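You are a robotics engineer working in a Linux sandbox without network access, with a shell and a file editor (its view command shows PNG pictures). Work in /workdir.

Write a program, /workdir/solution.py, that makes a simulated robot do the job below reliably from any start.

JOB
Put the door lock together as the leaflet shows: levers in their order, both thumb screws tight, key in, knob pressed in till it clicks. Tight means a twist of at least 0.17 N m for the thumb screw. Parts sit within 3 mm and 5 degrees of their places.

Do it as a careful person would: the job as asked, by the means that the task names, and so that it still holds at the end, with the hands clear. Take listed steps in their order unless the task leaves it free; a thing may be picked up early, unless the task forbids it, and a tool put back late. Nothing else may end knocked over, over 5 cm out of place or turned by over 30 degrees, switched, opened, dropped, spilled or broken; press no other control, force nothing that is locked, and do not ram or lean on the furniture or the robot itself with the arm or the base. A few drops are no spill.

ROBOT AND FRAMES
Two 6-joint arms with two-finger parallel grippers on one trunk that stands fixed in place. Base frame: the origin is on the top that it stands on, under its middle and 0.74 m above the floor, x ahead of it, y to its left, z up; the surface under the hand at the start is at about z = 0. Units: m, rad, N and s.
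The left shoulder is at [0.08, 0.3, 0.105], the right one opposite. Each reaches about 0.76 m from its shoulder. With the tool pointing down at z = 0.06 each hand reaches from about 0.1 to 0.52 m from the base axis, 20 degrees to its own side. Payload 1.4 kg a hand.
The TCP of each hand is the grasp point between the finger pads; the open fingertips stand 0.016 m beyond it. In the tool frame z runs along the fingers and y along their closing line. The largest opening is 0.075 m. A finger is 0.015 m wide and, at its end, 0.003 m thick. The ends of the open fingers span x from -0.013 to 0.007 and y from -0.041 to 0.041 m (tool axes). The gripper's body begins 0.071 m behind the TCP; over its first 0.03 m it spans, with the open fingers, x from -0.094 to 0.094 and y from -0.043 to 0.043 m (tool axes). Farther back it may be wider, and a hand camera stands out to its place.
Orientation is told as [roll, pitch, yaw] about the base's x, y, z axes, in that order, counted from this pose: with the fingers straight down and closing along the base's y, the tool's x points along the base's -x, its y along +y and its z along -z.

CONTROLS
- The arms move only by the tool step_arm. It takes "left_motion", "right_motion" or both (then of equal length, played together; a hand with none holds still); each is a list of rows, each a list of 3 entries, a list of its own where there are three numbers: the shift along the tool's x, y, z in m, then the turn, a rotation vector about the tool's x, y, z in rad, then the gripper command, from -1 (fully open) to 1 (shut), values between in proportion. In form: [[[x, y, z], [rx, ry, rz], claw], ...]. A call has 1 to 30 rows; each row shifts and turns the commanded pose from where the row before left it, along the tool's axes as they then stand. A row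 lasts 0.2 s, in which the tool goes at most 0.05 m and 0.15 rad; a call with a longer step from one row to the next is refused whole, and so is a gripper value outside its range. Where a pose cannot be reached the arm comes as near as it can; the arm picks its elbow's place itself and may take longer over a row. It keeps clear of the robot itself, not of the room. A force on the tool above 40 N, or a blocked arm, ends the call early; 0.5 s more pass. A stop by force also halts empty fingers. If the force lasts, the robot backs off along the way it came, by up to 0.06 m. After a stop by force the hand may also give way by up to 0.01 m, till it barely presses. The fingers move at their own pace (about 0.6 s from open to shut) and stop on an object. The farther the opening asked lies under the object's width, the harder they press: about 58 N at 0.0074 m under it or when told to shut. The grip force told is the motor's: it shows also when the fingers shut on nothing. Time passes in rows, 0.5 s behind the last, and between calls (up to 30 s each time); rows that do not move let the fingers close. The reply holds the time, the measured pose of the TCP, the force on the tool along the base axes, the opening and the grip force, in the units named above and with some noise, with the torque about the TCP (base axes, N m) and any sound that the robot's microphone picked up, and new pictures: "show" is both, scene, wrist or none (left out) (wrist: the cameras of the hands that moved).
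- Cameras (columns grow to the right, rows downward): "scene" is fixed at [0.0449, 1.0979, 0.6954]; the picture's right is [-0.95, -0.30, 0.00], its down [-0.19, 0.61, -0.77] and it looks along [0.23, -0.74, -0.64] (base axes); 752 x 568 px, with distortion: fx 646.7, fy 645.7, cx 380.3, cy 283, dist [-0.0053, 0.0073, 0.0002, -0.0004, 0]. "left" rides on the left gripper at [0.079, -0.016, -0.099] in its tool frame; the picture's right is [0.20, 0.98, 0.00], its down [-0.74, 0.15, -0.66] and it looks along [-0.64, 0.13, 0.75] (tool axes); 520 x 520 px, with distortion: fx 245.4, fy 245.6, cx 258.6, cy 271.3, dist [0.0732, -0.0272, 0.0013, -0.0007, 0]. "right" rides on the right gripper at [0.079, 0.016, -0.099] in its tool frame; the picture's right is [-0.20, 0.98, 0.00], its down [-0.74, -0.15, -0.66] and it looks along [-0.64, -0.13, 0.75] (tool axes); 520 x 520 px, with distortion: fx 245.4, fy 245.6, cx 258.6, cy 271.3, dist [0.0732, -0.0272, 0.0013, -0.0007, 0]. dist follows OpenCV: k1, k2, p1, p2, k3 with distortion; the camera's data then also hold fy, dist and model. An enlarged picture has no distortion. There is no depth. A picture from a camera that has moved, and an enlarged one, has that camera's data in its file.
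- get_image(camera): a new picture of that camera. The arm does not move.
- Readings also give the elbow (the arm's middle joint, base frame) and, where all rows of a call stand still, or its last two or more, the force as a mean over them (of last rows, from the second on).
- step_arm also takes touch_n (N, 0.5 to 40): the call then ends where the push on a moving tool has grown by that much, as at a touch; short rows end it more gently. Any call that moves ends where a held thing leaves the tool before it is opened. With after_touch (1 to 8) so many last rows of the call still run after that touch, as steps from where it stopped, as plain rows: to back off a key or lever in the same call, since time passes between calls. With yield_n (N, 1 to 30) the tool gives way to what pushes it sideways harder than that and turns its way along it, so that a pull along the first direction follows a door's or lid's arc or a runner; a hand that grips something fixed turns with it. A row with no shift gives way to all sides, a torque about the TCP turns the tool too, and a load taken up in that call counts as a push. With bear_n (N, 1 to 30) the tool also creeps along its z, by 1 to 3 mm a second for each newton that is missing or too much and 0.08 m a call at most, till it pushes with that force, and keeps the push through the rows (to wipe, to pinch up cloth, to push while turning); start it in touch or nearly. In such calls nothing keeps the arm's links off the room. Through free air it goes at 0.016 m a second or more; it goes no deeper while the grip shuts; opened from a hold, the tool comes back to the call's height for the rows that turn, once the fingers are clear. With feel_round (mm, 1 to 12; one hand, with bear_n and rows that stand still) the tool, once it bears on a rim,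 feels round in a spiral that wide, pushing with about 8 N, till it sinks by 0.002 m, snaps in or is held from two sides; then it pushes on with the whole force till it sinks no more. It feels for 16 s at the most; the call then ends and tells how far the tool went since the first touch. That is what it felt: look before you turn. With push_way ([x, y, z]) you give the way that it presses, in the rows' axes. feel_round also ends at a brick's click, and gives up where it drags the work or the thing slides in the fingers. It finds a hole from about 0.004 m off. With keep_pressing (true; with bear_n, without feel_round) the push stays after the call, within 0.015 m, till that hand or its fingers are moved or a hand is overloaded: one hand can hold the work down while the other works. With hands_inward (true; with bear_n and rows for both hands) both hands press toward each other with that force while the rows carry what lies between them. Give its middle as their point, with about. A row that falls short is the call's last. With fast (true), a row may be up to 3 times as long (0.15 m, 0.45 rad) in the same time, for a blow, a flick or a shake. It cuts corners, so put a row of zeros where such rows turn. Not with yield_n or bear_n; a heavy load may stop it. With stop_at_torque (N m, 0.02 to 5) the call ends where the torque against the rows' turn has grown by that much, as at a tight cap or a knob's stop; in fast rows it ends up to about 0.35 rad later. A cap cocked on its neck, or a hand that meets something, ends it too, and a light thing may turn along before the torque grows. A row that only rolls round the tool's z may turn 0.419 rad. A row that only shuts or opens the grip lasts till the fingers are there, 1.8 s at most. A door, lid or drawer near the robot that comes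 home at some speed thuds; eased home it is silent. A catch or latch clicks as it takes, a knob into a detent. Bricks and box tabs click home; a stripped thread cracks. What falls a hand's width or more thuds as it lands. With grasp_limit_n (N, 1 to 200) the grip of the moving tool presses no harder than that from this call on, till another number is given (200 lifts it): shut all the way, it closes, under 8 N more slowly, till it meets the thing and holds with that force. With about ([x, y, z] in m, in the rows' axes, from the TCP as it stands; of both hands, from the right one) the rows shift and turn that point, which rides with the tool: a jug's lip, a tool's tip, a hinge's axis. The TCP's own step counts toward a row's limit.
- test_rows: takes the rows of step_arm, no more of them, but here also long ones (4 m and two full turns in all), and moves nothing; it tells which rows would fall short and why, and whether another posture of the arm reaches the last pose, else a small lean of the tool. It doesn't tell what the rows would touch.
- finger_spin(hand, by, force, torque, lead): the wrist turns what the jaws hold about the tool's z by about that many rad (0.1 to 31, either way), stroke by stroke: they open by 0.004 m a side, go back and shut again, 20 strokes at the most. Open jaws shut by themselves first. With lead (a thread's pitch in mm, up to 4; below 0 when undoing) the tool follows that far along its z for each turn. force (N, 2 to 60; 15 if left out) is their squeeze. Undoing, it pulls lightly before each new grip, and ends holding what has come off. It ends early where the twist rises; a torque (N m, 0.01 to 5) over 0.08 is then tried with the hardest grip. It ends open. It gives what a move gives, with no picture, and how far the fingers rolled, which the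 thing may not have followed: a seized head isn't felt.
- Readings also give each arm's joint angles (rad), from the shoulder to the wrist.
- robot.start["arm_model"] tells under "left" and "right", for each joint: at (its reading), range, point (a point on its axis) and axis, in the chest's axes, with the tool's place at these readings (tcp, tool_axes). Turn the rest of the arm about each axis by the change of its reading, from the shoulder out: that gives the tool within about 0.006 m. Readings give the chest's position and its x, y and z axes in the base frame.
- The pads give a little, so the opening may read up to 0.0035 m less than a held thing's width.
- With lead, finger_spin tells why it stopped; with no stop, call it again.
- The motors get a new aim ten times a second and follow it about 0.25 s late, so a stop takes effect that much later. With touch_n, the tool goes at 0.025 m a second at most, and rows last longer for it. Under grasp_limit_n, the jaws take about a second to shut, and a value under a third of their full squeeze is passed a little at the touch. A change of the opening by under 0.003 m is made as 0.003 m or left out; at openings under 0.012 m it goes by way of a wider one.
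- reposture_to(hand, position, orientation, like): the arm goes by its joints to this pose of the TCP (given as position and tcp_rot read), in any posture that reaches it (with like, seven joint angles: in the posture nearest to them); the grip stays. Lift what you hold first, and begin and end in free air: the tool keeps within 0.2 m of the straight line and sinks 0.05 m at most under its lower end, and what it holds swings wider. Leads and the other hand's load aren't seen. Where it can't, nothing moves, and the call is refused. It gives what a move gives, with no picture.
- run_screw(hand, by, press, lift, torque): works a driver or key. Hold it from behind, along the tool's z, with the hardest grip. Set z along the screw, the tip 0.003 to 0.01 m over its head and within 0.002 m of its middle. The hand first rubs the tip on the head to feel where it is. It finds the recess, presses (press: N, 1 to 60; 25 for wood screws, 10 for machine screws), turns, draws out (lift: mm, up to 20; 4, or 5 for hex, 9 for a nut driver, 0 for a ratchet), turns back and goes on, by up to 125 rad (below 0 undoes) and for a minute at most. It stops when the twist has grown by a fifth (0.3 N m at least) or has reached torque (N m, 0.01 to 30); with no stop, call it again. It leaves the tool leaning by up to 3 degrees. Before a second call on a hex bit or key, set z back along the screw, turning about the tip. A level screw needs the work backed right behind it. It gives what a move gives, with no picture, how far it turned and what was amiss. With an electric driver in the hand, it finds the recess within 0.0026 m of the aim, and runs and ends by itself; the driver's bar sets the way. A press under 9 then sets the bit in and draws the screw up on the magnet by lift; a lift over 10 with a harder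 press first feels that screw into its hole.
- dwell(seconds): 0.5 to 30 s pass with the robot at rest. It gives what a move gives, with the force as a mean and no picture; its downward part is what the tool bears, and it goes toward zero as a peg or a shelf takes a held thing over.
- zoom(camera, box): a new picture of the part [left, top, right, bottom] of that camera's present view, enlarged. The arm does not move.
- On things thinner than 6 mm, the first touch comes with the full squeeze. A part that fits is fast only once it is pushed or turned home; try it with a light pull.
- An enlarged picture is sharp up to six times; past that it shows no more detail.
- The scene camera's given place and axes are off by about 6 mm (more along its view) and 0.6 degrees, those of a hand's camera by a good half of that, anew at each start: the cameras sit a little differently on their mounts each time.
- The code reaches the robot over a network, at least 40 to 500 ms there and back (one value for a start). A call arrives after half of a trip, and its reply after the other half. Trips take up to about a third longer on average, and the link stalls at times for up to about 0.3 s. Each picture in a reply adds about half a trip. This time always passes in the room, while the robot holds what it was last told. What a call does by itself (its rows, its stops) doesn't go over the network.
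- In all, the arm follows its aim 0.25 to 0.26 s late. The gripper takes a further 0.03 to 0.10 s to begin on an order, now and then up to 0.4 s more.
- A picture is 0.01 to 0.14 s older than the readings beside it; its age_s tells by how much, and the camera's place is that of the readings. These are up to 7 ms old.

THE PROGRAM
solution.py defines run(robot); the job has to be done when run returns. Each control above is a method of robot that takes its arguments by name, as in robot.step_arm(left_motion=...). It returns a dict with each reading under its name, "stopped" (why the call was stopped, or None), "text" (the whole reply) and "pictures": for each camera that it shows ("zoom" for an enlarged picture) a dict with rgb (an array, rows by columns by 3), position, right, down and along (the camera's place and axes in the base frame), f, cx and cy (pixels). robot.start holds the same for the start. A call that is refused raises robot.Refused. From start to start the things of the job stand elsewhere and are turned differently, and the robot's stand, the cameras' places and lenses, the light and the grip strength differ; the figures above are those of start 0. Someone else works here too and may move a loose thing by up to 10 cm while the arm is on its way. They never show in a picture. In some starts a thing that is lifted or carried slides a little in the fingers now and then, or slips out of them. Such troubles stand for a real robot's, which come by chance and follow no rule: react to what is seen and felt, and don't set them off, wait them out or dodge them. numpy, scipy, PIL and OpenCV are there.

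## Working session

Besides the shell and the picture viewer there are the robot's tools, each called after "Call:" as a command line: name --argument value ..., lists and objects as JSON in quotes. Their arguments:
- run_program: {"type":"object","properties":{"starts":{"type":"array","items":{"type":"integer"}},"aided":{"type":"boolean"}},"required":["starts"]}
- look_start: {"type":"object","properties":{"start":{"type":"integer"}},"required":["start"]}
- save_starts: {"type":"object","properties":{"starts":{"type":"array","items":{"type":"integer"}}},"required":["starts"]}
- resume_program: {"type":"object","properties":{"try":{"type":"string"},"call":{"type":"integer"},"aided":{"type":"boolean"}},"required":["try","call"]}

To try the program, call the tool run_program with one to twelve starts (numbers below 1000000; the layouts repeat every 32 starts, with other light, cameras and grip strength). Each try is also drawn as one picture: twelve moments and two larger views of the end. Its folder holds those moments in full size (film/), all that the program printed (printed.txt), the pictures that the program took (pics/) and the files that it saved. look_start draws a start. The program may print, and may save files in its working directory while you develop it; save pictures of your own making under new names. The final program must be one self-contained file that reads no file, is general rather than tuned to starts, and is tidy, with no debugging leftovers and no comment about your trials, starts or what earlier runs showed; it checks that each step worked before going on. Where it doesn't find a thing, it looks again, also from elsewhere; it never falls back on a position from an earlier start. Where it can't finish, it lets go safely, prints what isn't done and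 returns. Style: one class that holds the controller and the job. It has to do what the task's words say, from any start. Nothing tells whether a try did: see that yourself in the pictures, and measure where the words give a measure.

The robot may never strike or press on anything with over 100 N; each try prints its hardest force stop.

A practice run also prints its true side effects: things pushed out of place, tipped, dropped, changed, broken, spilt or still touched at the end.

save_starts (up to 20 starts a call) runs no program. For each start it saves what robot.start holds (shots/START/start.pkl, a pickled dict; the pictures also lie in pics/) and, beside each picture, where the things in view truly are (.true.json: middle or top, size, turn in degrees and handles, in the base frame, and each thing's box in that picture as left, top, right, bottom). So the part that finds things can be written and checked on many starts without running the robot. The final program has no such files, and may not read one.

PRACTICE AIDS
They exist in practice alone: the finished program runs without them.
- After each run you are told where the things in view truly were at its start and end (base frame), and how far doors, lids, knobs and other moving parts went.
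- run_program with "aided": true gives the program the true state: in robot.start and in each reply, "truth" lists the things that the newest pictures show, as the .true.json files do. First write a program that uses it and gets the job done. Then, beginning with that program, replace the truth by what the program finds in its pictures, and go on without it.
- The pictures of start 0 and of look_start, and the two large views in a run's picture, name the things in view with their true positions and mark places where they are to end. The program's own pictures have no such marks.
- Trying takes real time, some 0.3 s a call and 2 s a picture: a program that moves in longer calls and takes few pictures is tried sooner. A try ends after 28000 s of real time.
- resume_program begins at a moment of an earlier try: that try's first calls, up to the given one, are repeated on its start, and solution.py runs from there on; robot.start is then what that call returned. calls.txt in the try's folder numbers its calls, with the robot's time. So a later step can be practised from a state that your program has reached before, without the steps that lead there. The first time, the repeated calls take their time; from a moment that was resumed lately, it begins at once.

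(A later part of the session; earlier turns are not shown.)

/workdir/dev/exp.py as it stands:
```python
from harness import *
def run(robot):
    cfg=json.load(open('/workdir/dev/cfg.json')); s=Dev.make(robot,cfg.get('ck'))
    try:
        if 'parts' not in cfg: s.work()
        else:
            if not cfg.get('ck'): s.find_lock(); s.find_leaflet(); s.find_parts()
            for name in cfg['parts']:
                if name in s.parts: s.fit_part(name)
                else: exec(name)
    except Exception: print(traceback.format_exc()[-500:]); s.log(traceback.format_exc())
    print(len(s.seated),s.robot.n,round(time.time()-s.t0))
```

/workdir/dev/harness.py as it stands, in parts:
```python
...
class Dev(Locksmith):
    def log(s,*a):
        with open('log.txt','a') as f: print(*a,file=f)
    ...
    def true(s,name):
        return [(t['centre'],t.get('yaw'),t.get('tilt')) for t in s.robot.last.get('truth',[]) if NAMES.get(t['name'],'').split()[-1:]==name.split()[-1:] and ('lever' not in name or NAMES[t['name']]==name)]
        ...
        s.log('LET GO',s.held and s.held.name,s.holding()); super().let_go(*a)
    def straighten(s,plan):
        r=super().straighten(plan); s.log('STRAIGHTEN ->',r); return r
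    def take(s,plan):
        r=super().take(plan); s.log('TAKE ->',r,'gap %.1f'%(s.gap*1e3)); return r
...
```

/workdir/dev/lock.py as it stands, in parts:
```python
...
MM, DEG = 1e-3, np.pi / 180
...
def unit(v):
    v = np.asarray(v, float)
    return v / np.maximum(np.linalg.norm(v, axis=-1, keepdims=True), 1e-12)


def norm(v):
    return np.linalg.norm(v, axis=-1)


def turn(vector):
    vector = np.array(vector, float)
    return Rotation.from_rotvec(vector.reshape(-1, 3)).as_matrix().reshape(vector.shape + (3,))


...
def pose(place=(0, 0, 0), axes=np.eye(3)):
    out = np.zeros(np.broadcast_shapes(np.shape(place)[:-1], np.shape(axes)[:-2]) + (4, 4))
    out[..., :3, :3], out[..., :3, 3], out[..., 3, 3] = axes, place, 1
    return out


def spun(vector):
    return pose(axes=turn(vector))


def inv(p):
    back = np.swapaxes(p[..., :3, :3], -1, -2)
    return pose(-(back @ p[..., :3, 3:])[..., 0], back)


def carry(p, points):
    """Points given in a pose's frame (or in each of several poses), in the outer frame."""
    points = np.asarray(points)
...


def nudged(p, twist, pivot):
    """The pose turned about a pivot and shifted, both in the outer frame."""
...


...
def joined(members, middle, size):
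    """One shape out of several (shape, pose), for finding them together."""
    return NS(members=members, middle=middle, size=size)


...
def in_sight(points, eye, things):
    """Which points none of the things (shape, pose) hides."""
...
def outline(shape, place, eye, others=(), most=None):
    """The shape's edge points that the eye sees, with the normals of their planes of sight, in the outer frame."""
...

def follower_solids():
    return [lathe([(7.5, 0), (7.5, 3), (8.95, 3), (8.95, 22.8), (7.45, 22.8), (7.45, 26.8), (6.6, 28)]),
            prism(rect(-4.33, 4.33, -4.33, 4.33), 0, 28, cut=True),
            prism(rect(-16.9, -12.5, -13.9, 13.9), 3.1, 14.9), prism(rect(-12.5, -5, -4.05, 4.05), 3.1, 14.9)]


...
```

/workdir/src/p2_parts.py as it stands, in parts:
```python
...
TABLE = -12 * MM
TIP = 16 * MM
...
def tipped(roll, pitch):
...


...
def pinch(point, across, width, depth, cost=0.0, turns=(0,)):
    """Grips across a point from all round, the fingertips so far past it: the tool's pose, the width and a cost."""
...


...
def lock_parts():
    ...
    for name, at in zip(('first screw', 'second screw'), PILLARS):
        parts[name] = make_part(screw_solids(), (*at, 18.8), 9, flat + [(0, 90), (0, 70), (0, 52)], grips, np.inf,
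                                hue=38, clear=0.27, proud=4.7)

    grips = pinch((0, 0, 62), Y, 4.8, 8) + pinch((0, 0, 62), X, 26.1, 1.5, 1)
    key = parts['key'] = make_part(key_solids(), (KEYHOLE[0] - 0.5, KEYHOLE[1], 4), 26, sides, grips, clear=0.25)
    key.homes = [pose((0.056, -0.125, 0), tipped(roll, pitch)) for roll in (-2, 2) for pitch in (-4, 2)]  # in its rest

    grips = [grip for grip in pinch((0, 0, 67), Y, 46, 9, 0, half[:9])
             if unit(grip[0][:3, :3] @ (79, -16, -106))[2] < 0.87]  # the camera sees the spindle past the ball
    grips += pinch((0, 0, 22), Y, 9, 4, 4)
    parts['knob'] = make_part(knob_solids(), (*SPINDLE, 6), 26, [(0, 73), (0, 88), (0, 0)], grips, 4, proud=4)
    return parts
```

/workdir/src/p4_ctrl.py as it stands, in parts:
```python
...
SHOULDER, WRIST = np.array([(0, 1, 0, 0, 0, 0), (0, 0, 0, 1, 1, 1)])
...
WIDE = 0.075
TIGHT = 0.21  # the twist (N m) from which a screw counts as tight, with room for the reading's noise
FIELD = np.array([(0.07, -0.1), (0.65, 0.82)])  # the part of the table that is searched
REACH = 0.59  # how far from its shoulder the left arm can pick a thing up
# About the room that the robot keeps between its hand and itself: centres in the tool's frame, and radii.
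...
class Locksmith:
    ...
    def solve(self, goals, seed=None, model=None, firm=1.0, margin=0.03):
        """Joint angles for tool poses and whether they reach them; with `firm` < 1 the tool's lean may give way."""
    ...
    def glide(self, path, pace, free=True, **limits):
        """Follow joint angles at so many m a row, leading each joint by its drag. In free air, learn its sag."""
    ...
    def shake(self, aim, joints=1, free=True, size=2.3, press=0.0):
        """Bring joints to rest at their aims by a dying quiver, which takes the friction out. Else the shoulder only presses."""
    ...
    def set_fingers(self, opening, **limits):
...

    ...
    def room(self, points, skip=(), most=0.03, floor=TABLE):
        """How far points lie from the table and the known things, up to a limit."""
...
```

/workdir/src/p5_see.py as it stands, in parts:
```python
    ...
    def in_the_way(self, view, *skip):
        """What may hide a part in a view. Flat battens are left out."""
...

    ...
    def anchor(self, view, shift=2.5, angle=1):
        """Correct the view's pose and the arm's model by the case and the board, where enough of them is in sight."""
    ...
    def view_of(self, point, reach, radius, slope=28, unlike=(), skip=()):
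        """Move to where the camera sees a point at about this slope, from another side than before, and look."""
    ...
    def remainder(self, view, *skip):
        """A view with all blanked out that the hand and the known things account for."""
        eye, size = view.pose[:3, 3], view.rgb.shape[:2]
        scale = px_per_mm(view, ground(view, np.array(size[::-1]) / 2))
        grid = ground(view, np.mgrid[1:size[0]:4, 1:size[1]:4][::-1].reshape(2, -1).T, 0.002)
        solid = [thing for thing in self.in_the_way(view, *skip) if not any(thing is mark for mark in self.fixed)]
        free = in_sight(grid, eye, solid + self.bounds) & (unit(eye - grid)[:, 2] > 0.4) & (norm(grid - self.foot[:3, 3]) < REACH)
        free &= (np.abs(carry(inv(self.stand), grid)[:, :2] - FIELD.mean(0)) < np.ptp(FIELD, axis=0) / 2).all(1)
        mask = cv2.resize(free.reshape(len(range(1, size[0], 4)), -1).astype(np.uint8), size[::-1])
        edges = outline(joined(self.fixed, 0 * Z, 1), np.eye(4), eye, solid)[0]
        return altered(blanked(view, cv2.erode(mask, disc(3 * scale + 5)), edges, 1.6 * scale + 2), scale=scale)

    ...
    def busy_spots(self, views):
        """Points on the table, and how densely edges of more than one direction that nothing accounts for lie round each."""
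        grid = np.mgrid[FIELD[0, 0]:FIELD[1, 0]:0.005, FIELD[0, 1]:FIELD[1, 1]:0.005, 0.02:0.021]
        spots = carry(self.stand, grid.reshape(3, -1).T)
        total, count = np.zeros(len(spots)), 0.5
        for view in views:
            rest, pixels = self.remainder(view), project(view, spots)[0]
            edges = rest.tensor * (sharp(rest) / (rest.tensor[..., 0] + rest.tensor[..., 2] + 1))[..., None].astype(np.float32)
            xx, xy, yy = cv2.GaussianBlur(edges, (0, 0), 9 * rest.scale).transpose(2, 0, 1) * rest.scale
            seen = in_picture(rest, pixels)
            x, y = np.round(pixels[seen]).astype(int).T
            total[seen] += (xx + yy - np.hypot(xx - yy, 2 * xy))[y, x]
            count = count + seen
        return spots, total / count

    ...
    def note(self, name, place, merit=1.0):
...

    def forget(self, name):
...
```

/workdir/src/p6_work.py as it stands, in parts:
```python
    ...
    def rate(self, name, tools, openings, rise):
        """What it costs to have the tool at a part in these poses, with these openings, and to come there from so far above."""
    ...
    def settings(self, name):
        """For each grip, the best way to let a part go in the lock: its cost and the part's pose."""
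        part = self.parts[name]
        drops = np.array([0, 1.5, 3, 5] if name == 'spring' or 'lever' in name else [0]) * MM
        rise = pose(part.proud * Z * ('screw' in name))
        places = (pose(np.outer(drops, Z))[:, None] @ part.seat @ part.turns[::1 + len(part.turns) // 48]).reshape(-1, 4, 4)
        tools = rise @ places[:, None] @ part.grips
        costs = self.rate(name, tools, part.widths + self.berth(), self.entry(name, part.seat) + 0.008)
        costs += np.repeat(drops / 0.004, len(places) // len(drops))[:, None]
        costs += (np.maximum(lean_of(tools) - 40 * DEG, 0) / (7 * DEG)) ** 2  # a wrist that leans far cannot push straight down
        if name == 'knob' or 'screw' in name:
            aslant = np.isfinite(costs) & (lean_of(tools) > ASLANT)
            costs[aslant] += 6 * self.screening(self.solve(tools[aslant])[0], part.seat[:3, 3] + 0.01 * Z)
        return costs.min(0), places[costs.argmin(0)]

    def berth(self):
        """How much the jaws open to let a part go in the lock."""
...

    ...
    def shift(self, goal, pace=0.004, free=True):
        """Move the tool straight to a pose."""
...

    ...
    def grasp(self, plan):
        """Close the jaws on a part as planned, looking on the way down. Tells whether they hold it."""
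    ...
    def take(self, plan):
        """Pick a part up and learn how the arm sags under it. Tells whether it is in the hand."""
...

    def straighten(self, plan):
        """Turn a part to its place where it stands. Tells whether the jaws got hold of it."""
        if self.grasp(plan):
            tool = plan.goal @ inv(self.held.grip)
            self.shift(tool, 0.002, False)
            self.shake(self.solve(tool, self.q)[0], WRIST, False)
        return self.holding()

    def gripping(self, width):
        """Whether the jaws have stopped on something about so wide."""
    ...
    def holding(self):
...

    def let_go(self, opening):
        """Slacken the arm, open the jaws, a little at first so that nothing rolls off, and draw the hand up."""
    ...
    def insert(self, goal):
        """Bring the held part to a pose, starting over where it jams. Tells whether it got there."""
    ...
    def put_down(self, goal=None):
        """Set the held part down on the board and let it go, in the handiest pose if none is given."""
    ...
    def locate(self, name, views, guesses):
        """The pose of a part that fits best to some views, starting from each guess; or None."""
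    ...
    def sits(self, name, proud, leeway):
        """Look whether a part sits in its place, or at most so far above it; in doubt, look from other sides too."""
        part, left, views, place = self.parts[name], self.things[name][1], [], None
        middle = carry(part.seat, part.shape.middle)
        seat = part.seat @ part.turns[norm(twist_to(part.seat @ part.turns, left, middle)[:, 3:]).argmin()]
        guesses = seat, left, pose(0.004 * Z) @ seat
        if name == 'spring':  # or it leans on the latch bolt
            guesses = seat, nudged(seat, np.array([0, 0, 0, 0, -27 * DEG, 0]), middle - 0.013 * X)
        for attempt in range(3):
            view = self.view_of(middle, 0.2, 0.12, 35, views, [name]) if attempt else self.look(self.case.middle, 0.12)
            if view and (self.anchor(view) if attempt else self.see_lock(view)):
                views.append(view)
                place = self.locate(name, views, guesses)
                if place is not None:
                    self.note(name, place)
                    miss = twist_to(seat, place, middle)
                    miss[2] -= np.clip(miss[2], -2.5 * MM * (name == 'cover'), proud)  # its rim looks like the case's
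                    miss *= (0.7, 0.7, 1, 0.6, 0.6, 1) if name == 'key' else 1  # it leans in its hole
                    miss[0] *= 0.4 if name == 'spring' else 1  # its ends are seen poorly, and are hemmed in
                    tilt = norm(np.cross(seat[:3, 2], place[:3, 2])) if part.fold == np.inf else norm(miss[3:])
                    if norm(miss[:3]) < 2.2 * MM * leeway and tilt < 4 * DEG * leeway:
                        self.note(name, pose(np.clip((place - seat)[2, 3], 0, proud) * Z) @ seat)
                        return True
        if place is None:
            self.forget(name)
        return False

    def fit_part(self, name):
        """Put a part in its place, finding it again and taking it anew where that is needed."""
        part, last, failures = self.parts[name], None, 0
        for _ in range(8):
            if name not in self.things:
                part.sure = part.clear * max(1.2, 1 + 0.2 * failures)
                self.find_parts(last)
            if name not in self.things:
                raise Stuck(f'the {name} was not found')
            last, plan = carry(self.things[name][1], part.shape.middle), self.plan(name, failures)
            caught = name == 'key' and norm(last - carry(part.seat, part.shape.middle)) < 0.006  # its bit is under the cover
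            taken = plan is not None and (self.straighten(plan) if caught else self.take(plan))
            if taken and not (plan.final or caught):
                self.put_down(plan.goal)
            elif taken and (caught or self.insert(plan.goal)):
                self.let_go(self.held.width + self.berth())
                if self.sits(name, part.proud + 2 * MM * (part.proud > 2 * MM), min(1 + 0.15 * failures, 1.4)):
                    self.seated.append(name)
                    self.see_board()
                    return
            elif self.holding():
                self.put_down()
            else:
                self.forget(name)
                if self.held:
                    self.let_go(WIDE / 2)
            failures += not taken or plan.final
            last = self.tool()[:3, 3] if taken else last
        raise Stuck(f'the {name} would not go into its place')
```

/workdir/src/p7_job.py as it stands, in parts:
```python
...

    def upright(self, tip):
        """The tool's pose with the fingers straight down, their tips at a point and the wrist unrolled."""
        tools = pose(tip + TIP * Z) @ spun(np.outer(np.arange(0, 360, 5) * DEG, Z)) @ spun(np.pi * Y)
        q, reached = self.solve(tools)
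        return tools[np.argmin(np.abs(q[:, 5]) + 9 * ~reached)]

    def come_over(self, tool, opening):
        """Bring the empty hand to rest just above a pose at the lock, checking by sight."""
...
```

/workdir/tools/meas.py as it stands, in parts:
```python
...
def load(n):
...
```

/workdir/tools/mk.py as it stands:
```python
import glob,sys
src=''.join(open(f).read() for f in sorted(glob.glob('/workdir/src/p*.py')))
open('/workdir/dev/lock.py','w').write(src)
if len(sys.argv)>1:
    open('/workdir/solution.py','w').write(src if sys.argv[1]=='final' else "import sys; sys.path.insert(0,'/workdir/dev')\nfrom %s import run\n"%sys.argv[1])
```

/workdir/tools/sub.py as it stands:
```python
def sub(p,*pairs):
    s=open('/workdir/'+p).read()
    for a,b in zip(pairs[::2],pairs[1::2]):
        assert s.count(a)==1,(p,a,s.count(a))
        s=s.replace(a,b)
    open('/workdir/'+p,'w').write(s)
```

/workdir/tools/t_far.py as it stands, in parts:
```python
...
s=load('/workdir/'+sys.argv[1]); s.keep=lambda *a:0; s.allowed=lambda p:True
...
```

```bash
cd /workdir; cp -r src src_v1; python - <<'E'
import sys; sys.path.insert(0,'tools')
from sub import sub
sub('src/p4_ctrl.py',
"FIELD = np.array([(0.07, -0.1), (0.65, 0.82)])", "FIELD = np.array([(0.07, -0.1), (0.65, 0.86)])",
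"REACH = 0.59  #", "REACH = 0.63  #")
sub('src/p5_see.py',
'''        """A view with all blanked out that the hand and the known things account for."""
''','''        """A view with all blanked out that the hand and the known things account for; of the shut lock, only the edges."""
''',
'''        solid = [thing for thing in self.in_the_way(view, *skip) if not any(thing is mark for mark in self.fixed)]
        free = in_sight(grid, eye, solid + self.bounds) & (unit(eye - grid)[:, 2] > 0.4) & (norm(grid - self.foot[:3, 3]) < REACH)
        free &= (np.abs(carry(inv(self.stand), grid)[:, :2] - FIELD.mean(0)) < np.ptp(FIELD, axis=0) / 2).all(1)
''','''        shut = self.seated[:self.seated.index('cover') + 1] if 'cover' in self.seated else []
        marks = self.fixed + [self.things[name] for name in shut]
        solid = [thing for thing in self.in_the_way(view, *skip) if not any(thing is mark for mark in marks)]
        free = in_sight(grid, eye, solid + self.bounds) & (unit(eye - grid)[:, 2] > 0.4)
''',
"edges = outline(joined(self.fixed, 0 * Z, 1), np.eye(4), eye, solid)[0]","edges = outline(joined(marks, 0 * Z, 1), np.eye(4), eye, solid)[0]",
'''        spots = carry(self.stand, grid.reshape(3, -1).T)
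''','''        spots = carry(self.stand, grid.reshape(3, -1).T)
        spots = spots[norm(spots - self.foot[:3, 3]) < REACH]
''')
sub('src/p2_parts.py',
'''    grips = [grip for grip in pinch((0, 0, 67), Y, 46, 9, 0, half[:9])
             if unit(grip[0][:3, :3] @ (79, -16, -106))[2] < 0.87]  # the camera sees the spindle past the ball
    grips += pinch((0, 0, 22), Y, 9, 4, 4)
''','''    grips = pinch((0, 0, 67), Y, 46, 9, 0, half[:9]) + pinch((0, 0, 22), Y, 9, 4, 4)
''')
sub('src/p6_work.py',
'''        if name == 'knob' or 'screw' in name:
            aslant =''','''        if name in ('key', 'knob'):  # the camera has to see the stem past the head
            costs[:, (unit(part.grips[:, :3, :3] @ (79, -16, -106))[:, 2] > 0.87) & (part.grips[:, 2, 3] > 0.045)] = np.inf
        if name == 'knob' or 'screw' in name:
            aslant =''',
'''    def straighten(self, plan):
        """Turn a part to its place where it stands. Tells whether the jaws got hold of it."""
        if self.grasp(plan):
            tool = plan.goal @ inv(self.held.grip)
            self.shift(tool, 0.002, False)
            self.shake(self.solve(tool, self.q)[0], WRIST, False)
        return self.holding()

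''','',
'''                    if norm(miss[:3]) < 2.2 * MM * leeway and tilt < 4 * DEG * leeway:
''','''                    sure = name != 'key' or len(views) > 1  # one view mistakes its height for a lean
                    if norm(miss[:3]) < 2.2 * MM * leeway and tilt < 4 * DEG * leeway and sure:
''',
'''    def fit_part(self, name):
''','''    def make_room(self):
        """Slide the latch bolt forward if it has been pushed back into the spring's room."""
        name, views = 'latch bolt', []
        seat = self.parts[name].seat
        for failures in range(3):
            view = self.view_of(seat[:3, 3], 0.2, 0.12, 15, views, [name])
            if not (view and self.anchor(view)):
                continue
            views.append(view)
            place = self.locate(name, [view], pose(np.outer((0, -3, -6, -10), X) * MM) @ seat)
            if place is None:
                continue
            back = (seat - place)[0, 3]
            if back < MM:
                break
            self.note(name, pose(-back * X) @ seat)
            plan = self.plan(name, failures)
            if plan and plan.final and self.grasp(plan):
                tool = pose((back + MM) * X) @ self.tool()
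                self.shift(tool, 0.001, False)
                self.shake(self.solve(tool, self.q)[0], WRIST, False)
                self.let_go(self.held.width + 0.01)
        self.note(name, seat)

    def rock_key(self):
        """Rock the key's bow between slack jaws till its tip drops into the recess under the keyhole. Tells whether it sits."""
        seat = self.parts['key'].seat
        for _ in range(3):
            self.note('key', seat)
            for way, rolls, opening in ((X, (90, 270), 0.028), (Y, (0, 180), 0.008)):
                tool = self.upright(carry(seat, 0.054 * Z), rolls)
                self.come_over(tool, WIDE)
                self.shift(tool, 0.003, False)
                self.set_fingers(opening)
                path = self.solve(pose(np.outer((6, -6, 4.5, -4.5, 3, -3, 0), way) * MM) @ tool, self.q)[0]
                self.glide(path, 0.002, False)
                self.shake(path[-1], WRIST, False)
                self.set_fingers(0)
                self.let_go(opening + 0.012)
            if self.sits('key', 0, 1.2):
                return True
        self.forget('key')
        return False

    def fit_part(self, name):
''',
'''            last, plan = carry(self.things[name][1], part.shape.middle), self.plan(name, failures)
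            caught = name == 'key' and norm(last - carry(part.seat, part.shape.middle)) < 0.006  # its bit is under the cover
            taken = plan is not None and (self.straighten(plan) if caught else self.take(plan))
            if taken and not (plan.final or caught):
                self.put_down(plan.goal)
            elif taken and (caught or self.insert(plan.goal)):
                self.let_go(self.held.width + self.berth())
                if self.sits(name, part.proud + 2 * MM * (part.proud > 2 * MM), min(1 + 0.15 * failures, 1.4)):
''','''            if name == 'spring':
                self.make_room()
            last, plan = carry(self.things[name][1], part.shape.middle), self.plan(name, failures)
            taken = plan is not None and self.take(plan)
            if taken and not plan.final:
                self.put_down(plan.goal)
            elif taken and self.insert(plan.goal):
                self.let_go(self.held.width + self.berth())
                seated = self.sits(name, part.proud + 2 * MM * (part.proud > 2 * MM), min(1 + 0.15 * failures, 1.4))
                if seated or name == 'key' and self.rock_key():  # drawn out, its bit would catch under the cover
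''')
sub('src/p7_job.py',
'''    def upright(self, tip):
        """The tool's pose with the fingers straight down, their tips at a point and the wrist unrolled."""
        tools = pose(tip + TIP * Z) @ spun(np.outer(np.arange(0, 360, 5) * DEG, Z)) @ spun(np.pi * Y)
''','''    def upright(self, tip, rolls=range(0, 360, 5)):
        """The tool's pose with the fingers straight down, their tips at a point and the wrist rolled as little as may be."""
        tools = pose(tip + TIP * Z) @ spun(np.outer(rolls, Z) * DEG) @ spun(np.pi * Y)
''')
sub('dev/harness.py',
'''    def straighten(s,plan):
        r=super().straighten(plan); s.log('STRAIGHTEN ->',r); return r
''','''    def rock_key(s):
        r=super().rock_key(); s.log('ROCK ->',r); return r
    def make_room(s):
        s.log('ROOM'); super().make_room(); s.log('ROOM done',s.true('latch bolt'))
    def upset(s,axis,angle):
        seat=s.parts['key'].seat; tool=s.upright(carry(seat,.054*Z),(0,180)); s.come_over(tool,.03); s.shift(tool,.003,False); s.set_fingers(0)
        s.shift(pose(.007*Z)@tool,.002,False); t=nudged(pose(.005*Z)@tool,np.r_[0*Z,np.array(axis)*angle*DEG],np.array([-.005,-.041,.029]))
        s.shift(t,.002,False); s.shake(s.solve(t,s.q)[0],WRIST,False); s.let_go(.02); s.log('UPSET',axis,angle,s.sits('key',0,1)); s.note('key',seat)
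    def throw(s,name,ball,heading):
        K=s.parts[name]; P=s.plan(name,0); assert s.take(P)
        R=[turn(Z*(heading+a)*DEG)@tipped(0,-73) for a in (0,20,-20,40,-40)]; G=[]
        for r in R:
            p=pose((0,0,0),r); c=carry(p,(0,0,.067)); low=carry(p,K.shape.skin)[:,2].min(); b=carry(s.stand,(*ball,0))
            G+=list(pose((b[0]-c[0],b[1]-c[1],TABLE-low+.001))@p@K.turns)
        G=np.array(G); c=s.rate(name,G@inv(s.held.grip),s.held.width+.01,.025); s.log('THROW',c.round(1)); s.put_down(G[c.argmin()]); s.forget(name)
''')
E
python tools/mk.py exp; python tools/t_far.py runs/040_start142/ck_key.pkl 2>&1 | grep -E " (180|90) r" | cut -c1-170
```

```text
(0.41, 0.74) 180 r 0.562 PLAN knob 0 STAGE at [-488.8   98.4   16.3] tip [ 5.3  0.  59.7] w 46.0+14 lean 37/37 goal [-335. -100.    4.  -19.   71.   26.] 5s
(0.41, 0.74) 90 r 0.562 PLAN knob 0 STAGE at [-493.    93.4   15.5] tip [ 4.1  0.  59. ] w 46.0+14 lean 46/46 goal [-335. -100.    4.  -19.   71.   26.] 5s
(0.368, 0.76) 180 r 0.554 PLAN knob 0 STAGE at [-509.9   56.9   16.3] tip [ 5.3  0.  59.7] w 46.0+14 lean 37/37 goal [-335. -100.    4.  -19.   71.   26.] 5s
(0.368, 0.76) 90 r 0.554 PLAN knob 0 final at [-513.4   52.7   16.2] tip [-0.9 -5.2 59.7] w 46.0+14 lean 38/36 goal [-20.  26.   6.   0.   0. 180.] 2s
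(0.3, 0.8) 180 r 0.555 PLAN knob 0 STAGE at [-551.6  -10.    16.3] tip [ 5.3  0.  59.7] w 46.0+14 lean 37/37 goal [-335. -100.    4.  -19.   71.   26.] 5s
(0.3, 0.8) 90 r 0.555 PLAN knob 0 final at [-555.8  -14.3   16.3] tip [ 5.3  0.  59.7] w 46.0+14 lean 37/36 goal [-20.  26.   6.   0.   0.  90.] 1s
(0.2, 0.82) 180 r 0.539 PLAN knob 0 STAGE at [-575.1 -109.5   16.8] tip [ 6.4  0.  60.6] w 46.0+14 lean 28/28 goal [-335. -100.    4.  -19.   71.   26.] 5s
(0.2, 0.82) 90 r 0.539 PLAN knob 0 final at [-577.7 -113.7   16.2] tip [-0.9 -5.2 59.7] w 46.0+14 lean 38/36 goal [-20.  26.   6.   0.   0. 180.] 1s
(0.35, 0.82) 180 r 0.595 PLAN knob 0 STAGE at [-569.5   40.4   15.5] tip [ 4.1  0.  59. ] w 46.0+14 lean 46/46 goal [-335. -100.    4.  -19.   71.   26.] 5s
(0.35, 0.82) 90 r 0.595 PLAN knob 0 final at [-573.8   36.2   16.2] tip [-0.9 -5.2 59.7] w 46.0+14 lean 38/36 goal [-20.  26.   6.   0.   0. 180.] 2s
(0.4, 0.82) 180 r 0.621 PLAN knob 0 STAGE at [-568.2   89.9   15.5] tip [ 4.   0.7 59. ] w 46.0+14 lean 47/47 goal [-335. -100.    4.  -19.   71.   26.] 5s
(0.4, 0.82) 90 r 0.621 PLAN knob 0 final at [-571.9   86.1   16. ] tip [-1.8 -5.  59.7] w 46.0+14 lean 40/36 goal [-20.  26.   6.   0.   0. 180.] 3s
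(0.3, 0.87) 180 r 0.619 PLAN knob 0 STAGE at [-620.8   -8.3   15.5] tip [ 4.1  0.  59. ] w 46.0+14 lean 46/46 goal [-335. -100.    4.  -19.   71.   26.] 4s
(0.3, 0.87) 90 r 0.619 PLAN knob NONE [-625.8   55.8   -8.9   56.6  -56.6   76.5]
```

```bash
cd /workdir; python - <<'E'
import sys; sys.path.insert(0,'tools')
from sub import sub
sub('dev/exp.py',"cfg=json.load(open('/workdir/dev/cfg.json'));","cfg=json.load(open('/workdir/dev/cfg.json')); cfg=cfg.get(os.getcwd().split('start')[-1],cfg);")
sub('dev/harness.py','''    def throw(''','''    def shove(s,mm):
        P=s.plan('latch bolt',0); assert s.grasp(P); t=pose(mm*MM*X)@s.tool(); s.shift(t,.001,False); s.shake(s.solve(t,s.q)[0],WRIST,False); s.let_go(s.held.width+.01); s.note('latch bolt',s.parts['latch bolt'].seat); s.log('SHOVED')
    def throw(''')
import json
json.dump({"149":{"parts":["follower","cover","key","s.upset((0,1,0),9);s.rock_key()","s.upset((0,1,0),-9);s.rock_key()","s.upset((1,0,0),9);s.rock_key()","s.upset((-.7,.7,0),11);s.rock_key()","knob"]},
"146":{"parts":["latch bolt","follower","s.shove(-3.5)","spring","cover","s.throw('knob',(.37,.77),180)","knob"]}},open('dev/cfg.json','w'))
E
python tools/mk.py exp
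```

```text
(no output)
```

Call:
run_program --starts '[149,146]' --aided true

```text
start 149: the program ran to its end; ended at 1042 s after 502 calls; force stops 0; side effects: none; picture: runs/042_start149/film.png
truly, at the start (base frame, m): latch bolt middle [0.424, 0.46, 0.022], turned 72.0 degrees; spindle follower middle [0.281, 0.368, 0.026], turned 95.0 degrees; coil spring middle [0.211, 0.52, 0.018], turned 104.0 degrees; dead bolt middle [0.282, 0.62, 0.022], turned 82.0 degrees; brass lock lever middle [0.31, 0.064, 0.023], turned -90.0 degrees; copper lock lever middle [0.2, 0.064, 0.023], turned -90.0 degrees; blued lock lever middle [0.255, 0.064, 0.023], turned -90.0 degrees; lock cover middle [0.425, 0.035, 0.03], turned -90.0 degrees; thumb screw middle [0.416, 0.222, 0.025], turned 61.0 degrees; thumb screw middle [0.138, 0.321, 0.013], turned 176.0 degrees; door knob middle [0.392, 0.644, 0.024], turned 8.0 degrees; lock case middle [0.33, 0.25, 0.026], turned -90.0 degrees; lock parts board middle [0.33, 0.25, 0.026], turned -90.0 degrees; striped cloth middle [0.626, -0.116, 0.026], its own corners [[0.558, -0.107, 0.001], [0.621, -0.235, 0.001], [0.604, -0.209, 0.057], [0.653, 0.046, 0.001]], 18% lying open; door lock leaflet middle [0.603, 0.592, 0.133], turned -90.0 degrees
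truly, at the end (base frame, m): latch bolt middle [0.424, 0.46, 0.022], turned 72.0 degrees; spindle follower middle [0.356, 0.274, 0.03], turned -90.0 degrees; coil spring middle [0.211, 0.52, 0.018], turned 104.0 degrees; dead bolt middle [0.282, 0.62, 0.022], turned 82.0 degrees; brass lock lever middle [0.31, 0.064, 0.023], turned -90.0 degrees; copper lock lever middle [0.2, 0.064, 0.023], turned -90.0 degrees; lock cover middle [0.33, 0.25, 0.045], turned -90.0 degrees; door key middle [0.287, 0.262, 0.052], turned -68.0 degrees; thumb screw middle [0.416, 0.222, 0.025], turned 61.0 degrees; thumb screw middle [0.138, 0.321, 0.013], turned 176.0 degrees; door knob middle [0.392, 0.645, 0.024], turned 8.0 degrees; lock case middle [0.33, 0.25, 0.026], turned -90.0 degrees; lock parts board middle [0.33, 0.25, 0.026], turned -90.0 degrees; striped cloth middle [0.626, -0.116, 0.026], its own corners [[0.558, -0.107, 0.001], [0.621, -0.235, 0.001], [0.604, -0.209, 0.057], [0.653, 0.046, 0.001]], 18% lying open
.sits('key',0,1)); s.note('key',seat)
                                                                                                           ~~~~~~^^^^^^^^^^^
  File "/workdir/dev/harness.py", line 92, in sits
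    r=super().sits(name,*a); s.log('SITS',name,r,s.true(name)); return r
  File "/workdir/dev/lock.py", line 1801, in sits
    part, left, views, place = self.parts[name], self.things[name][1], [], None
                                                 ~~~~~~~~~~~^^^^^^
KeyError: 'key'

3 502 1287

start 146: the program ran to its end; ended at 1200 s after 612 calls; force stops 0; side effects: none; picture: runs/042_start146/film.png
truly, at the start (base frame, m): latch bolt middle [0.435, 0.495, 0.022], turned -90.0 degrees; spindle follower middle [0.25, 0.636, 0.026], turned 9.0 degrees; coil spring middle [0.459, 0.308, 0.018], turned 27.0 degrees; dead bolt middle [0.255, 0.55, 0.022], turned -34.0 degrees; brass lock lever middle [0.31, 0.064, 0.023], turned -90.0 degrees; copper lock lever middle [0.2, 0.064, 0.023], turned -90.0 degrees; blued lock lever middle [0.255, 0.064, 0.023], turned -90.0 degrees; lock cover middle [0.425, 0.035, 0.03], turned -90.0 degrees; door key middle [0.205, 0.198, 0.05], turned -90.0 degrees; thumb screw middle [0.382, 0.384, 0.025], turned -88.0 degrees; thumb screw middle [0.246, 0.328, 0.025], turned 112.0 degrees; door knob middle [0.355, 0.663, 0.02], turned -55.0 degrees; lock case middle [0.33, 0.25, 0.026], turned -90.0 degrees; lock parts board middle [0.33, 0.25, 0.026], turned -90.0 degrees; striped cloth middle [0.626, -0.116, 0.026], its own corners [[0.558, -0.107, 0.001], [0.621, -0.235, 0.001], [0.604, -0.209, 0.057], [0.653, 0.046, 0.001]], 18% lying open; door lock leaflet middle [0.605, 0.577, 0.133], turned -89.0 degrees
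truly, at the end (base frame, m): latch bolt middle [0.356, 0.226, 0.029], turned -90.0 degrees; coil spring middle [0.357, 0.308, 0.025], turned -86.0 degrees; dead bolt middle [0.255, 0.55, 0.022], turned -34.0 degrees; brass lock lever middle [0.31, 0.064, 0.023], turned -90.0 degrees; copper lock lever middle [0.2, 0.064, 0.023], turned -90.0 degrees; lock cover middle [0.33, 0.25, 0.045], turned -90.0 degrees; door key middle [0.205, 0.198, 0.05], turned -90.0 degrees; thumb screw middle [0.382, 0.384, 0.025], turned -88.0 degrees; thumb screw middle [0.246, 0.328, 0.025], turned 112.0 degrees; striped cloth middle [0.626, -0.116, 0.026], its own corners [[0.558, -0.107, 0.001], [0.621, -0.235, 0.001], [0.604, -0.209, 0.057], [0.653, 0.046, 0.001]], 18% lying open; lock case middle [0.33, 0.25, 0.026], turned -90.0 degrees; lock parts board middle [0.33, 0.25, 0.026], turned -90.0 degrees
Traceback (most recent call last):
  File "/workdir/dev/exp.py", line 9, in run
    if name in s.parts: s.fit_part(name)
                        ~~~~~~~~~~^^^^^^
  File "/workdir/dev/harness.py", line 65, in fit_part
    def fit_part(s,name): super().fit_part(name); s.keep(name)
                          ~~~~~~~~~~~~~~~~^^^^^^
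  File "/workdir/dev/lock.py", line 1879, in fit_part
    raise Stuck(f'the {name} was not found')
lock.Stuck: the knob was not found

4 612 1558
```

```bash
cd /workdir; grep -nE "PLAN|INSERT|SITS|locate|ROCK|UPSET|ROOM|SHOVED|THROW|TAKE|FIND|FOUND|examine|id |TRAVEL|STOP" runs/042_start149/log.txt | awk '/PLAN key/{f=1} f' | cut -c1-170
```

```text
312:PLAN key 0 final at [  50.3 -124.5   69.8] tip [ 0.  0. 54.] w 4.8+14 lean 5/0 goal [ -6. -41.   4.   0.   0.   0.] 0s
329:TAKE -> True gap 4.9
407:INSERT -> True
413:  locate 305 1 [-1.6  0.3 -1.7] [-1.6 -4.9 -1.2]
416:  locate 307 2 [-2.2  0.2 -0.3] [-1.3 -5.  -1.4]
417:SITS key True [([0.29, 0.258, 0.053], -91.0, 5)]
436:  locate 323 1 [-0.9 -1.   0.2] [2.6 3.  0.6]
439:  locate 325 2 [ 0.4 -0.9  0. ] [ 2.9 -1.2  0.6]
440:SITS key True [([0.288, 0.25, 0.056], -89.0, 16)]
441:UPSET (0, 1, 0) 9 True
478:  locate 355 1 [-2.  -0.1 -1.7] [-0.2 -5.4 -0.3]
481:  locate 357 2 [-2.4 -0.2 -0.5] [-0.2 -6.1 -0.3]
482:SITS key True [([0.29, 0.258, 0.053], -90.0, 5)]
483:ROCK -> True
501:  locate 372 1 [-0.9  1.6  0.8] [1.8 0.7 4. ]
504:  locate none
507:  locate 376 3 [-1.8  1.6  0. ] [ 1.3 -2.3  7.8]
508:SITS key False [([0.289, 0.263, 0.051], -89.0, 34)]
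509:UPSET (0, 1, 0) -9 False
548:  locate none
551:  locate none
554:  locate none
555:SITS key False [([0.287, 0.262, 0.052], -72.0, 32)]
598:  locate none
601:  locate none
604:  locate none
605:SITS key False [([0.287, 0.262, 0.052], -51.0, 33)]
648:  locate none
651:  locate none
654:  locate none
655:SITS key False [([0.287, 0.262, 0.052], -68.0, 33)]
656:ROCK -> False
685:    s.shift(t,.002,False); s.shake(s.solve(t,s.q)[0],WRIST,False); s.let_go(.02); s.log('UPSET',axis,angle,s.sits('key',0,1)); s.note('key',seat)
688:    r=super().sits(name,*a); s.log('SITS',name,r,s.true(name)); return r
```

```bash
cd /workdir; grep -nE "PLAN|INSERT|SITS|locate|ROCK|UPSET|ROOM|SHOVED|THROW|TAKE|FIND|FOUND|examine|  id |TRAVEL|STOP|LET GO" runs/042_start146/log.txt | awk '/PLAN latch/{f=1} f' | cut -c1-190
```

```text
137:PLAN latch bolt 0 final at [-225.5  105.    19.5] tip [22.  0.  3.] w 7.6+14 lean 1/0 goal [25. 26.  7.  0.  0.  0.] 1s
161:TAKE -> True gap 7.4
227:INSERT -> True
228:LET GO latch bolt True
232:  locate 190 1 [ 0.1  0.2 -1. ] [-0.1  0.5 -0.3]
233:SITS latch bolt True [([0.357, 0.225, 0.029], -90.0, 0), ([0.255, 0.55, 0.022], -34.0, 0)]
235:PLAN follower 0 final at [-387.4  -75.7   27.2] tip [ 0.  0. 12.] w 17.9+14 lean 1/0 goal [-20.  26.   4.   0.   0.   0.] 2s
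259:TAKE -> True gap 16.0
310:INSERT -> True
311:LET GO follower True
315:  locate 240 1 [3.  0.7 3.5] [ 3.3 -0.1  0.7]
318:  locate 242 2 [1.6 0.4 1.5] [ 0.2 16.3 -0.5]
321:  locate 244 3 [1.4 0.4 1.7] [ 0.1 17.  -0.8]
322:SITS follower False [([0.356, 0.273, 0.032], -91.0, 17)]
323:PLAN follower 1 final at [-15.2  26.3  36.7] tip [ 0.5  0.  16.5] w 17.9+14 lean 8/9 goal [-20.  26.   4.   0.   0.   0.] 4s
344:TAKE -> True gap 16.3
389:INSERT -> True
390:LET GO follower True
394:  locate 290 1 [ 0.  -0.1 -0.7] [ 1.4 -2.   0.8]
395:SITS follower True [([0.356, 0.275, 0.03], -90.0, 0)]
397:PLAN latch bolt 0 final at [36.7 26.  25.8] tip [14.5  0.   3. ] w 7.6+14 lean 9/9 goal [25. 26.  7.  0.  0.  0.] 1s
415:LET GO latch bolt True
420:SHOVED
421:ROOM
424:  locate 310 1 [-3.9  0.5 -0. ] [-0.7  0.2  0.1]
425:PLAN latch bolt 0 final at [41.3 26.  28.8] tip [18.  0.  6.] w 7.6+14 lean 9/9 goal [25. 26.  7.  0.  0.  0.] 1s
444:LET GO latch bolt True
451:  locate 330 1 [-0.4 -0.6 -1. ] [-0.1  1.   0.4]
452:ROOM done [([0.356, 0.226, 0.029], -90.0, 0), ([0.255, 0.55, 0.022], -34.0, 0)]
453:PLAN spring 0 final at [-57.5 128.5  19.5] tip [ 1.8  0.  -0. ] w 11.0+14 lean 0/0 goal [ -58.   26.   18. -127.   -0.  127.] 6s
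475:TAKE -> True gap 9.6
516:INSERT -> True
517:LET GO spring True
521:  locate 379 1 [-0.   0.6 -0. ] [-0.  -0.   1.1]
522:SITS spring True [([0.357, 0.308, 0.025], -86.0, 30)]
524:PLAN cover 0 final at [192.7 119.9  32.3] tip [-19.5  26.4   5. ] w 29.6+14 lean 9/9 goal [ 0.  0. 27.  0.  0.  0.] 0s
552:TAKE -> True gap 29.4
606:INSERT -> True
607:LET GO cover True
612:  locate 435 1 [-0.8  0.  -1.8] [-0.5  0.4  0. ]
613:SITS cover True [([0.33, 0.25, 0.045], -90.0, 0)]
615:PLAN knob 0 STAGE at [-433.7   11.1   19.5] tip [ 9.  0. 67.] w 46.0+14 lean 8/17 goal [-175.  -60.    4.   75.   43. -101.] 5s
638:TAKE -> True gap 45.1
639:THROW [inf inf inf inf inf inf inf inf inf inf inf inf inf inf inf inf inf inf inf inf]
642:   [455] step 30  z238.6 F[ 0.4 -1.6  1.9] T0.01 gap45.1 g58 STOP stopped in row 23 (left hand): the arm was blocked (forearm on something outside); the commanded pose is now the measure
643:TRAVEL failed
645:   [457] step 30  z238.6 F[0.1 1.  0.1] T0.02 gap45.1 g58 STOP stopped in row 30 (left hand): the arm was blocked (forearm on something outside); the commanded pose is now the measured o
646:TRAVEL failed
647:LET GO knob True
654:FIND ['knob']
677:  id 487 [('key', 0.17), ('blue lever', 0.09), ('brass lever', 0.09)]
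678:examine [342.2 228.1] -> [] 17s
683:  id 493 [('dead bolt', 0.14), ('brass lever', 0.08), ('blue lever', 0.08)]
684:examine [317.6 248.5] -> [] 17s
689:  id 499 [('dead bolt', 0.18), ('copper lever', 0.09), ('blue lever', 0.09)]
690:examine [213.6 310.3] -> [] 16s
695:  id 505 [('copper lever', 0.16), ('brass lever', 0.12), ('key', 0.11)]
696:examine [351.7 197.9] -> [] 16s
701:  id 511 [('key', 0.23), ('blue lever', 0.19), ('first screw', 0.19)]
702:examine [-93.2 -79.4] -> [] 21s
707:  id 517 [('copper lever', 0.31), ('blue lever', 0.27), ('dead bolt', 0.13)]
708:examine [238.3 289.9] -> [] 19s
713:  id 523 [('key', 0.14), ('blue lever', 0.09), ('brass lever', 0.08)]
714:examine [312.  218.6] -> [] 16s
719:  id 530 []
720:examine [ -35.4 -205.4] -> [] 15s
725:examine [-366.8    0.4] -> [] 6s
757:  id 568 [('first screw', 0.08)]
758:examine [-141.1   41.4] -> [] 15s
761:  id 571 [('first screw', 0.27)]
762:examine [-88.5 -94.5] -> [] 10s
767:  id 577 [('dead bolt', 0.23), ('brass lever', 0.13), ('blue lever', 0.11)]
768:examine [332.4 238.3] -> [] 16s
773:  id 583 [('dead bolt', 0.06), ('first screw', 0.04), ('knob', 0.03)]
774:examine [-366.8    0.4] -> [] 20s
779:  id 589 [('brass lever', 0.16), ('blue lever', 0.11), ('copper lever', 0.1)]
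780:examine [213.6 310.3] -> [] 18s
786:  id 596 [('dead bolt', 0.26), ('blue lever', 0.1), ('copper lever', 0.09)]
787:examine [243.4 294.8] -> [] 21s
793:  id 603 [('dead bolt', 0.31), ('brass lever', 0.17), ('key', 0.16)]
794:examine [-601.1   44.4] -> [] 22s
797:  id 606 []
798:examine [-72.8 -54.8] -> [] 10s
803:  id 612 [('dead bolt', 0.22), ('brass lever', 0.12), ('copper lever', 0.1)]
804:examine [302.7 258.8] -> [] 16s
805:FOUND; missing ['knob']
```

```bash
cd /workdir; python tools/mont.py view/m.jpg 4 340 runs/042_start146/ov/0603_id* runs/042_start146/ov/0517_id*0.jpg $(ls runs/042_start146/film/* | tail -1) runs/042_start149/ov/0323_locate* runs/042_start149/ov/0325_locate* runs/042_start149/ov/0372_locate* runs/042_start149/ov/0374_locate*; cat tools/mont.py | head -20
```

```text
import sys,cv2,numpy as np
def mont(ims,cols,w,labels=None):
    out=[]
    h=int(w*ims[0].shape[0]/ims[0].shape[1])
    for i,im in enumerate(ims):
        s=min(w/im.shape[1],h/im.shape[0])
        r=cv2.resize(im,None,fx=s,fy=s,interpolation=cv2.INTER_AREA)[:h,:w]
        t=np.zeros((h,w,3),np.uint8); t[:r.shape[0],:r.shape[1]]=r
        if labels: cv2.putText(t,str(labels[i]),(3,14),0,0.5,(0,0,255),1,cv2.LINE_AA)
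        out.append(t)
    while len(out)%cols: out.append(np.zeros_like(out[0]))
    return np.vstack([np.hstack(out[i:i+cols]) for i in range(0,len(out),cols)])
if __name__=='__main__':
    o,cols,w=sys.argv[1],int(sys.argv[2]),int(sys.argv[3]); fs=sys.argv[4:]
    cv2.imwrite(o,mont([cv2.imread(f) for f in fs],cols,w,[f.split('/')[1][-9:]+'/'+f.split('/')[-1][:-4] if f.count('/')>1 else f.split('/')[-1][:-4] for f in fs]))
```

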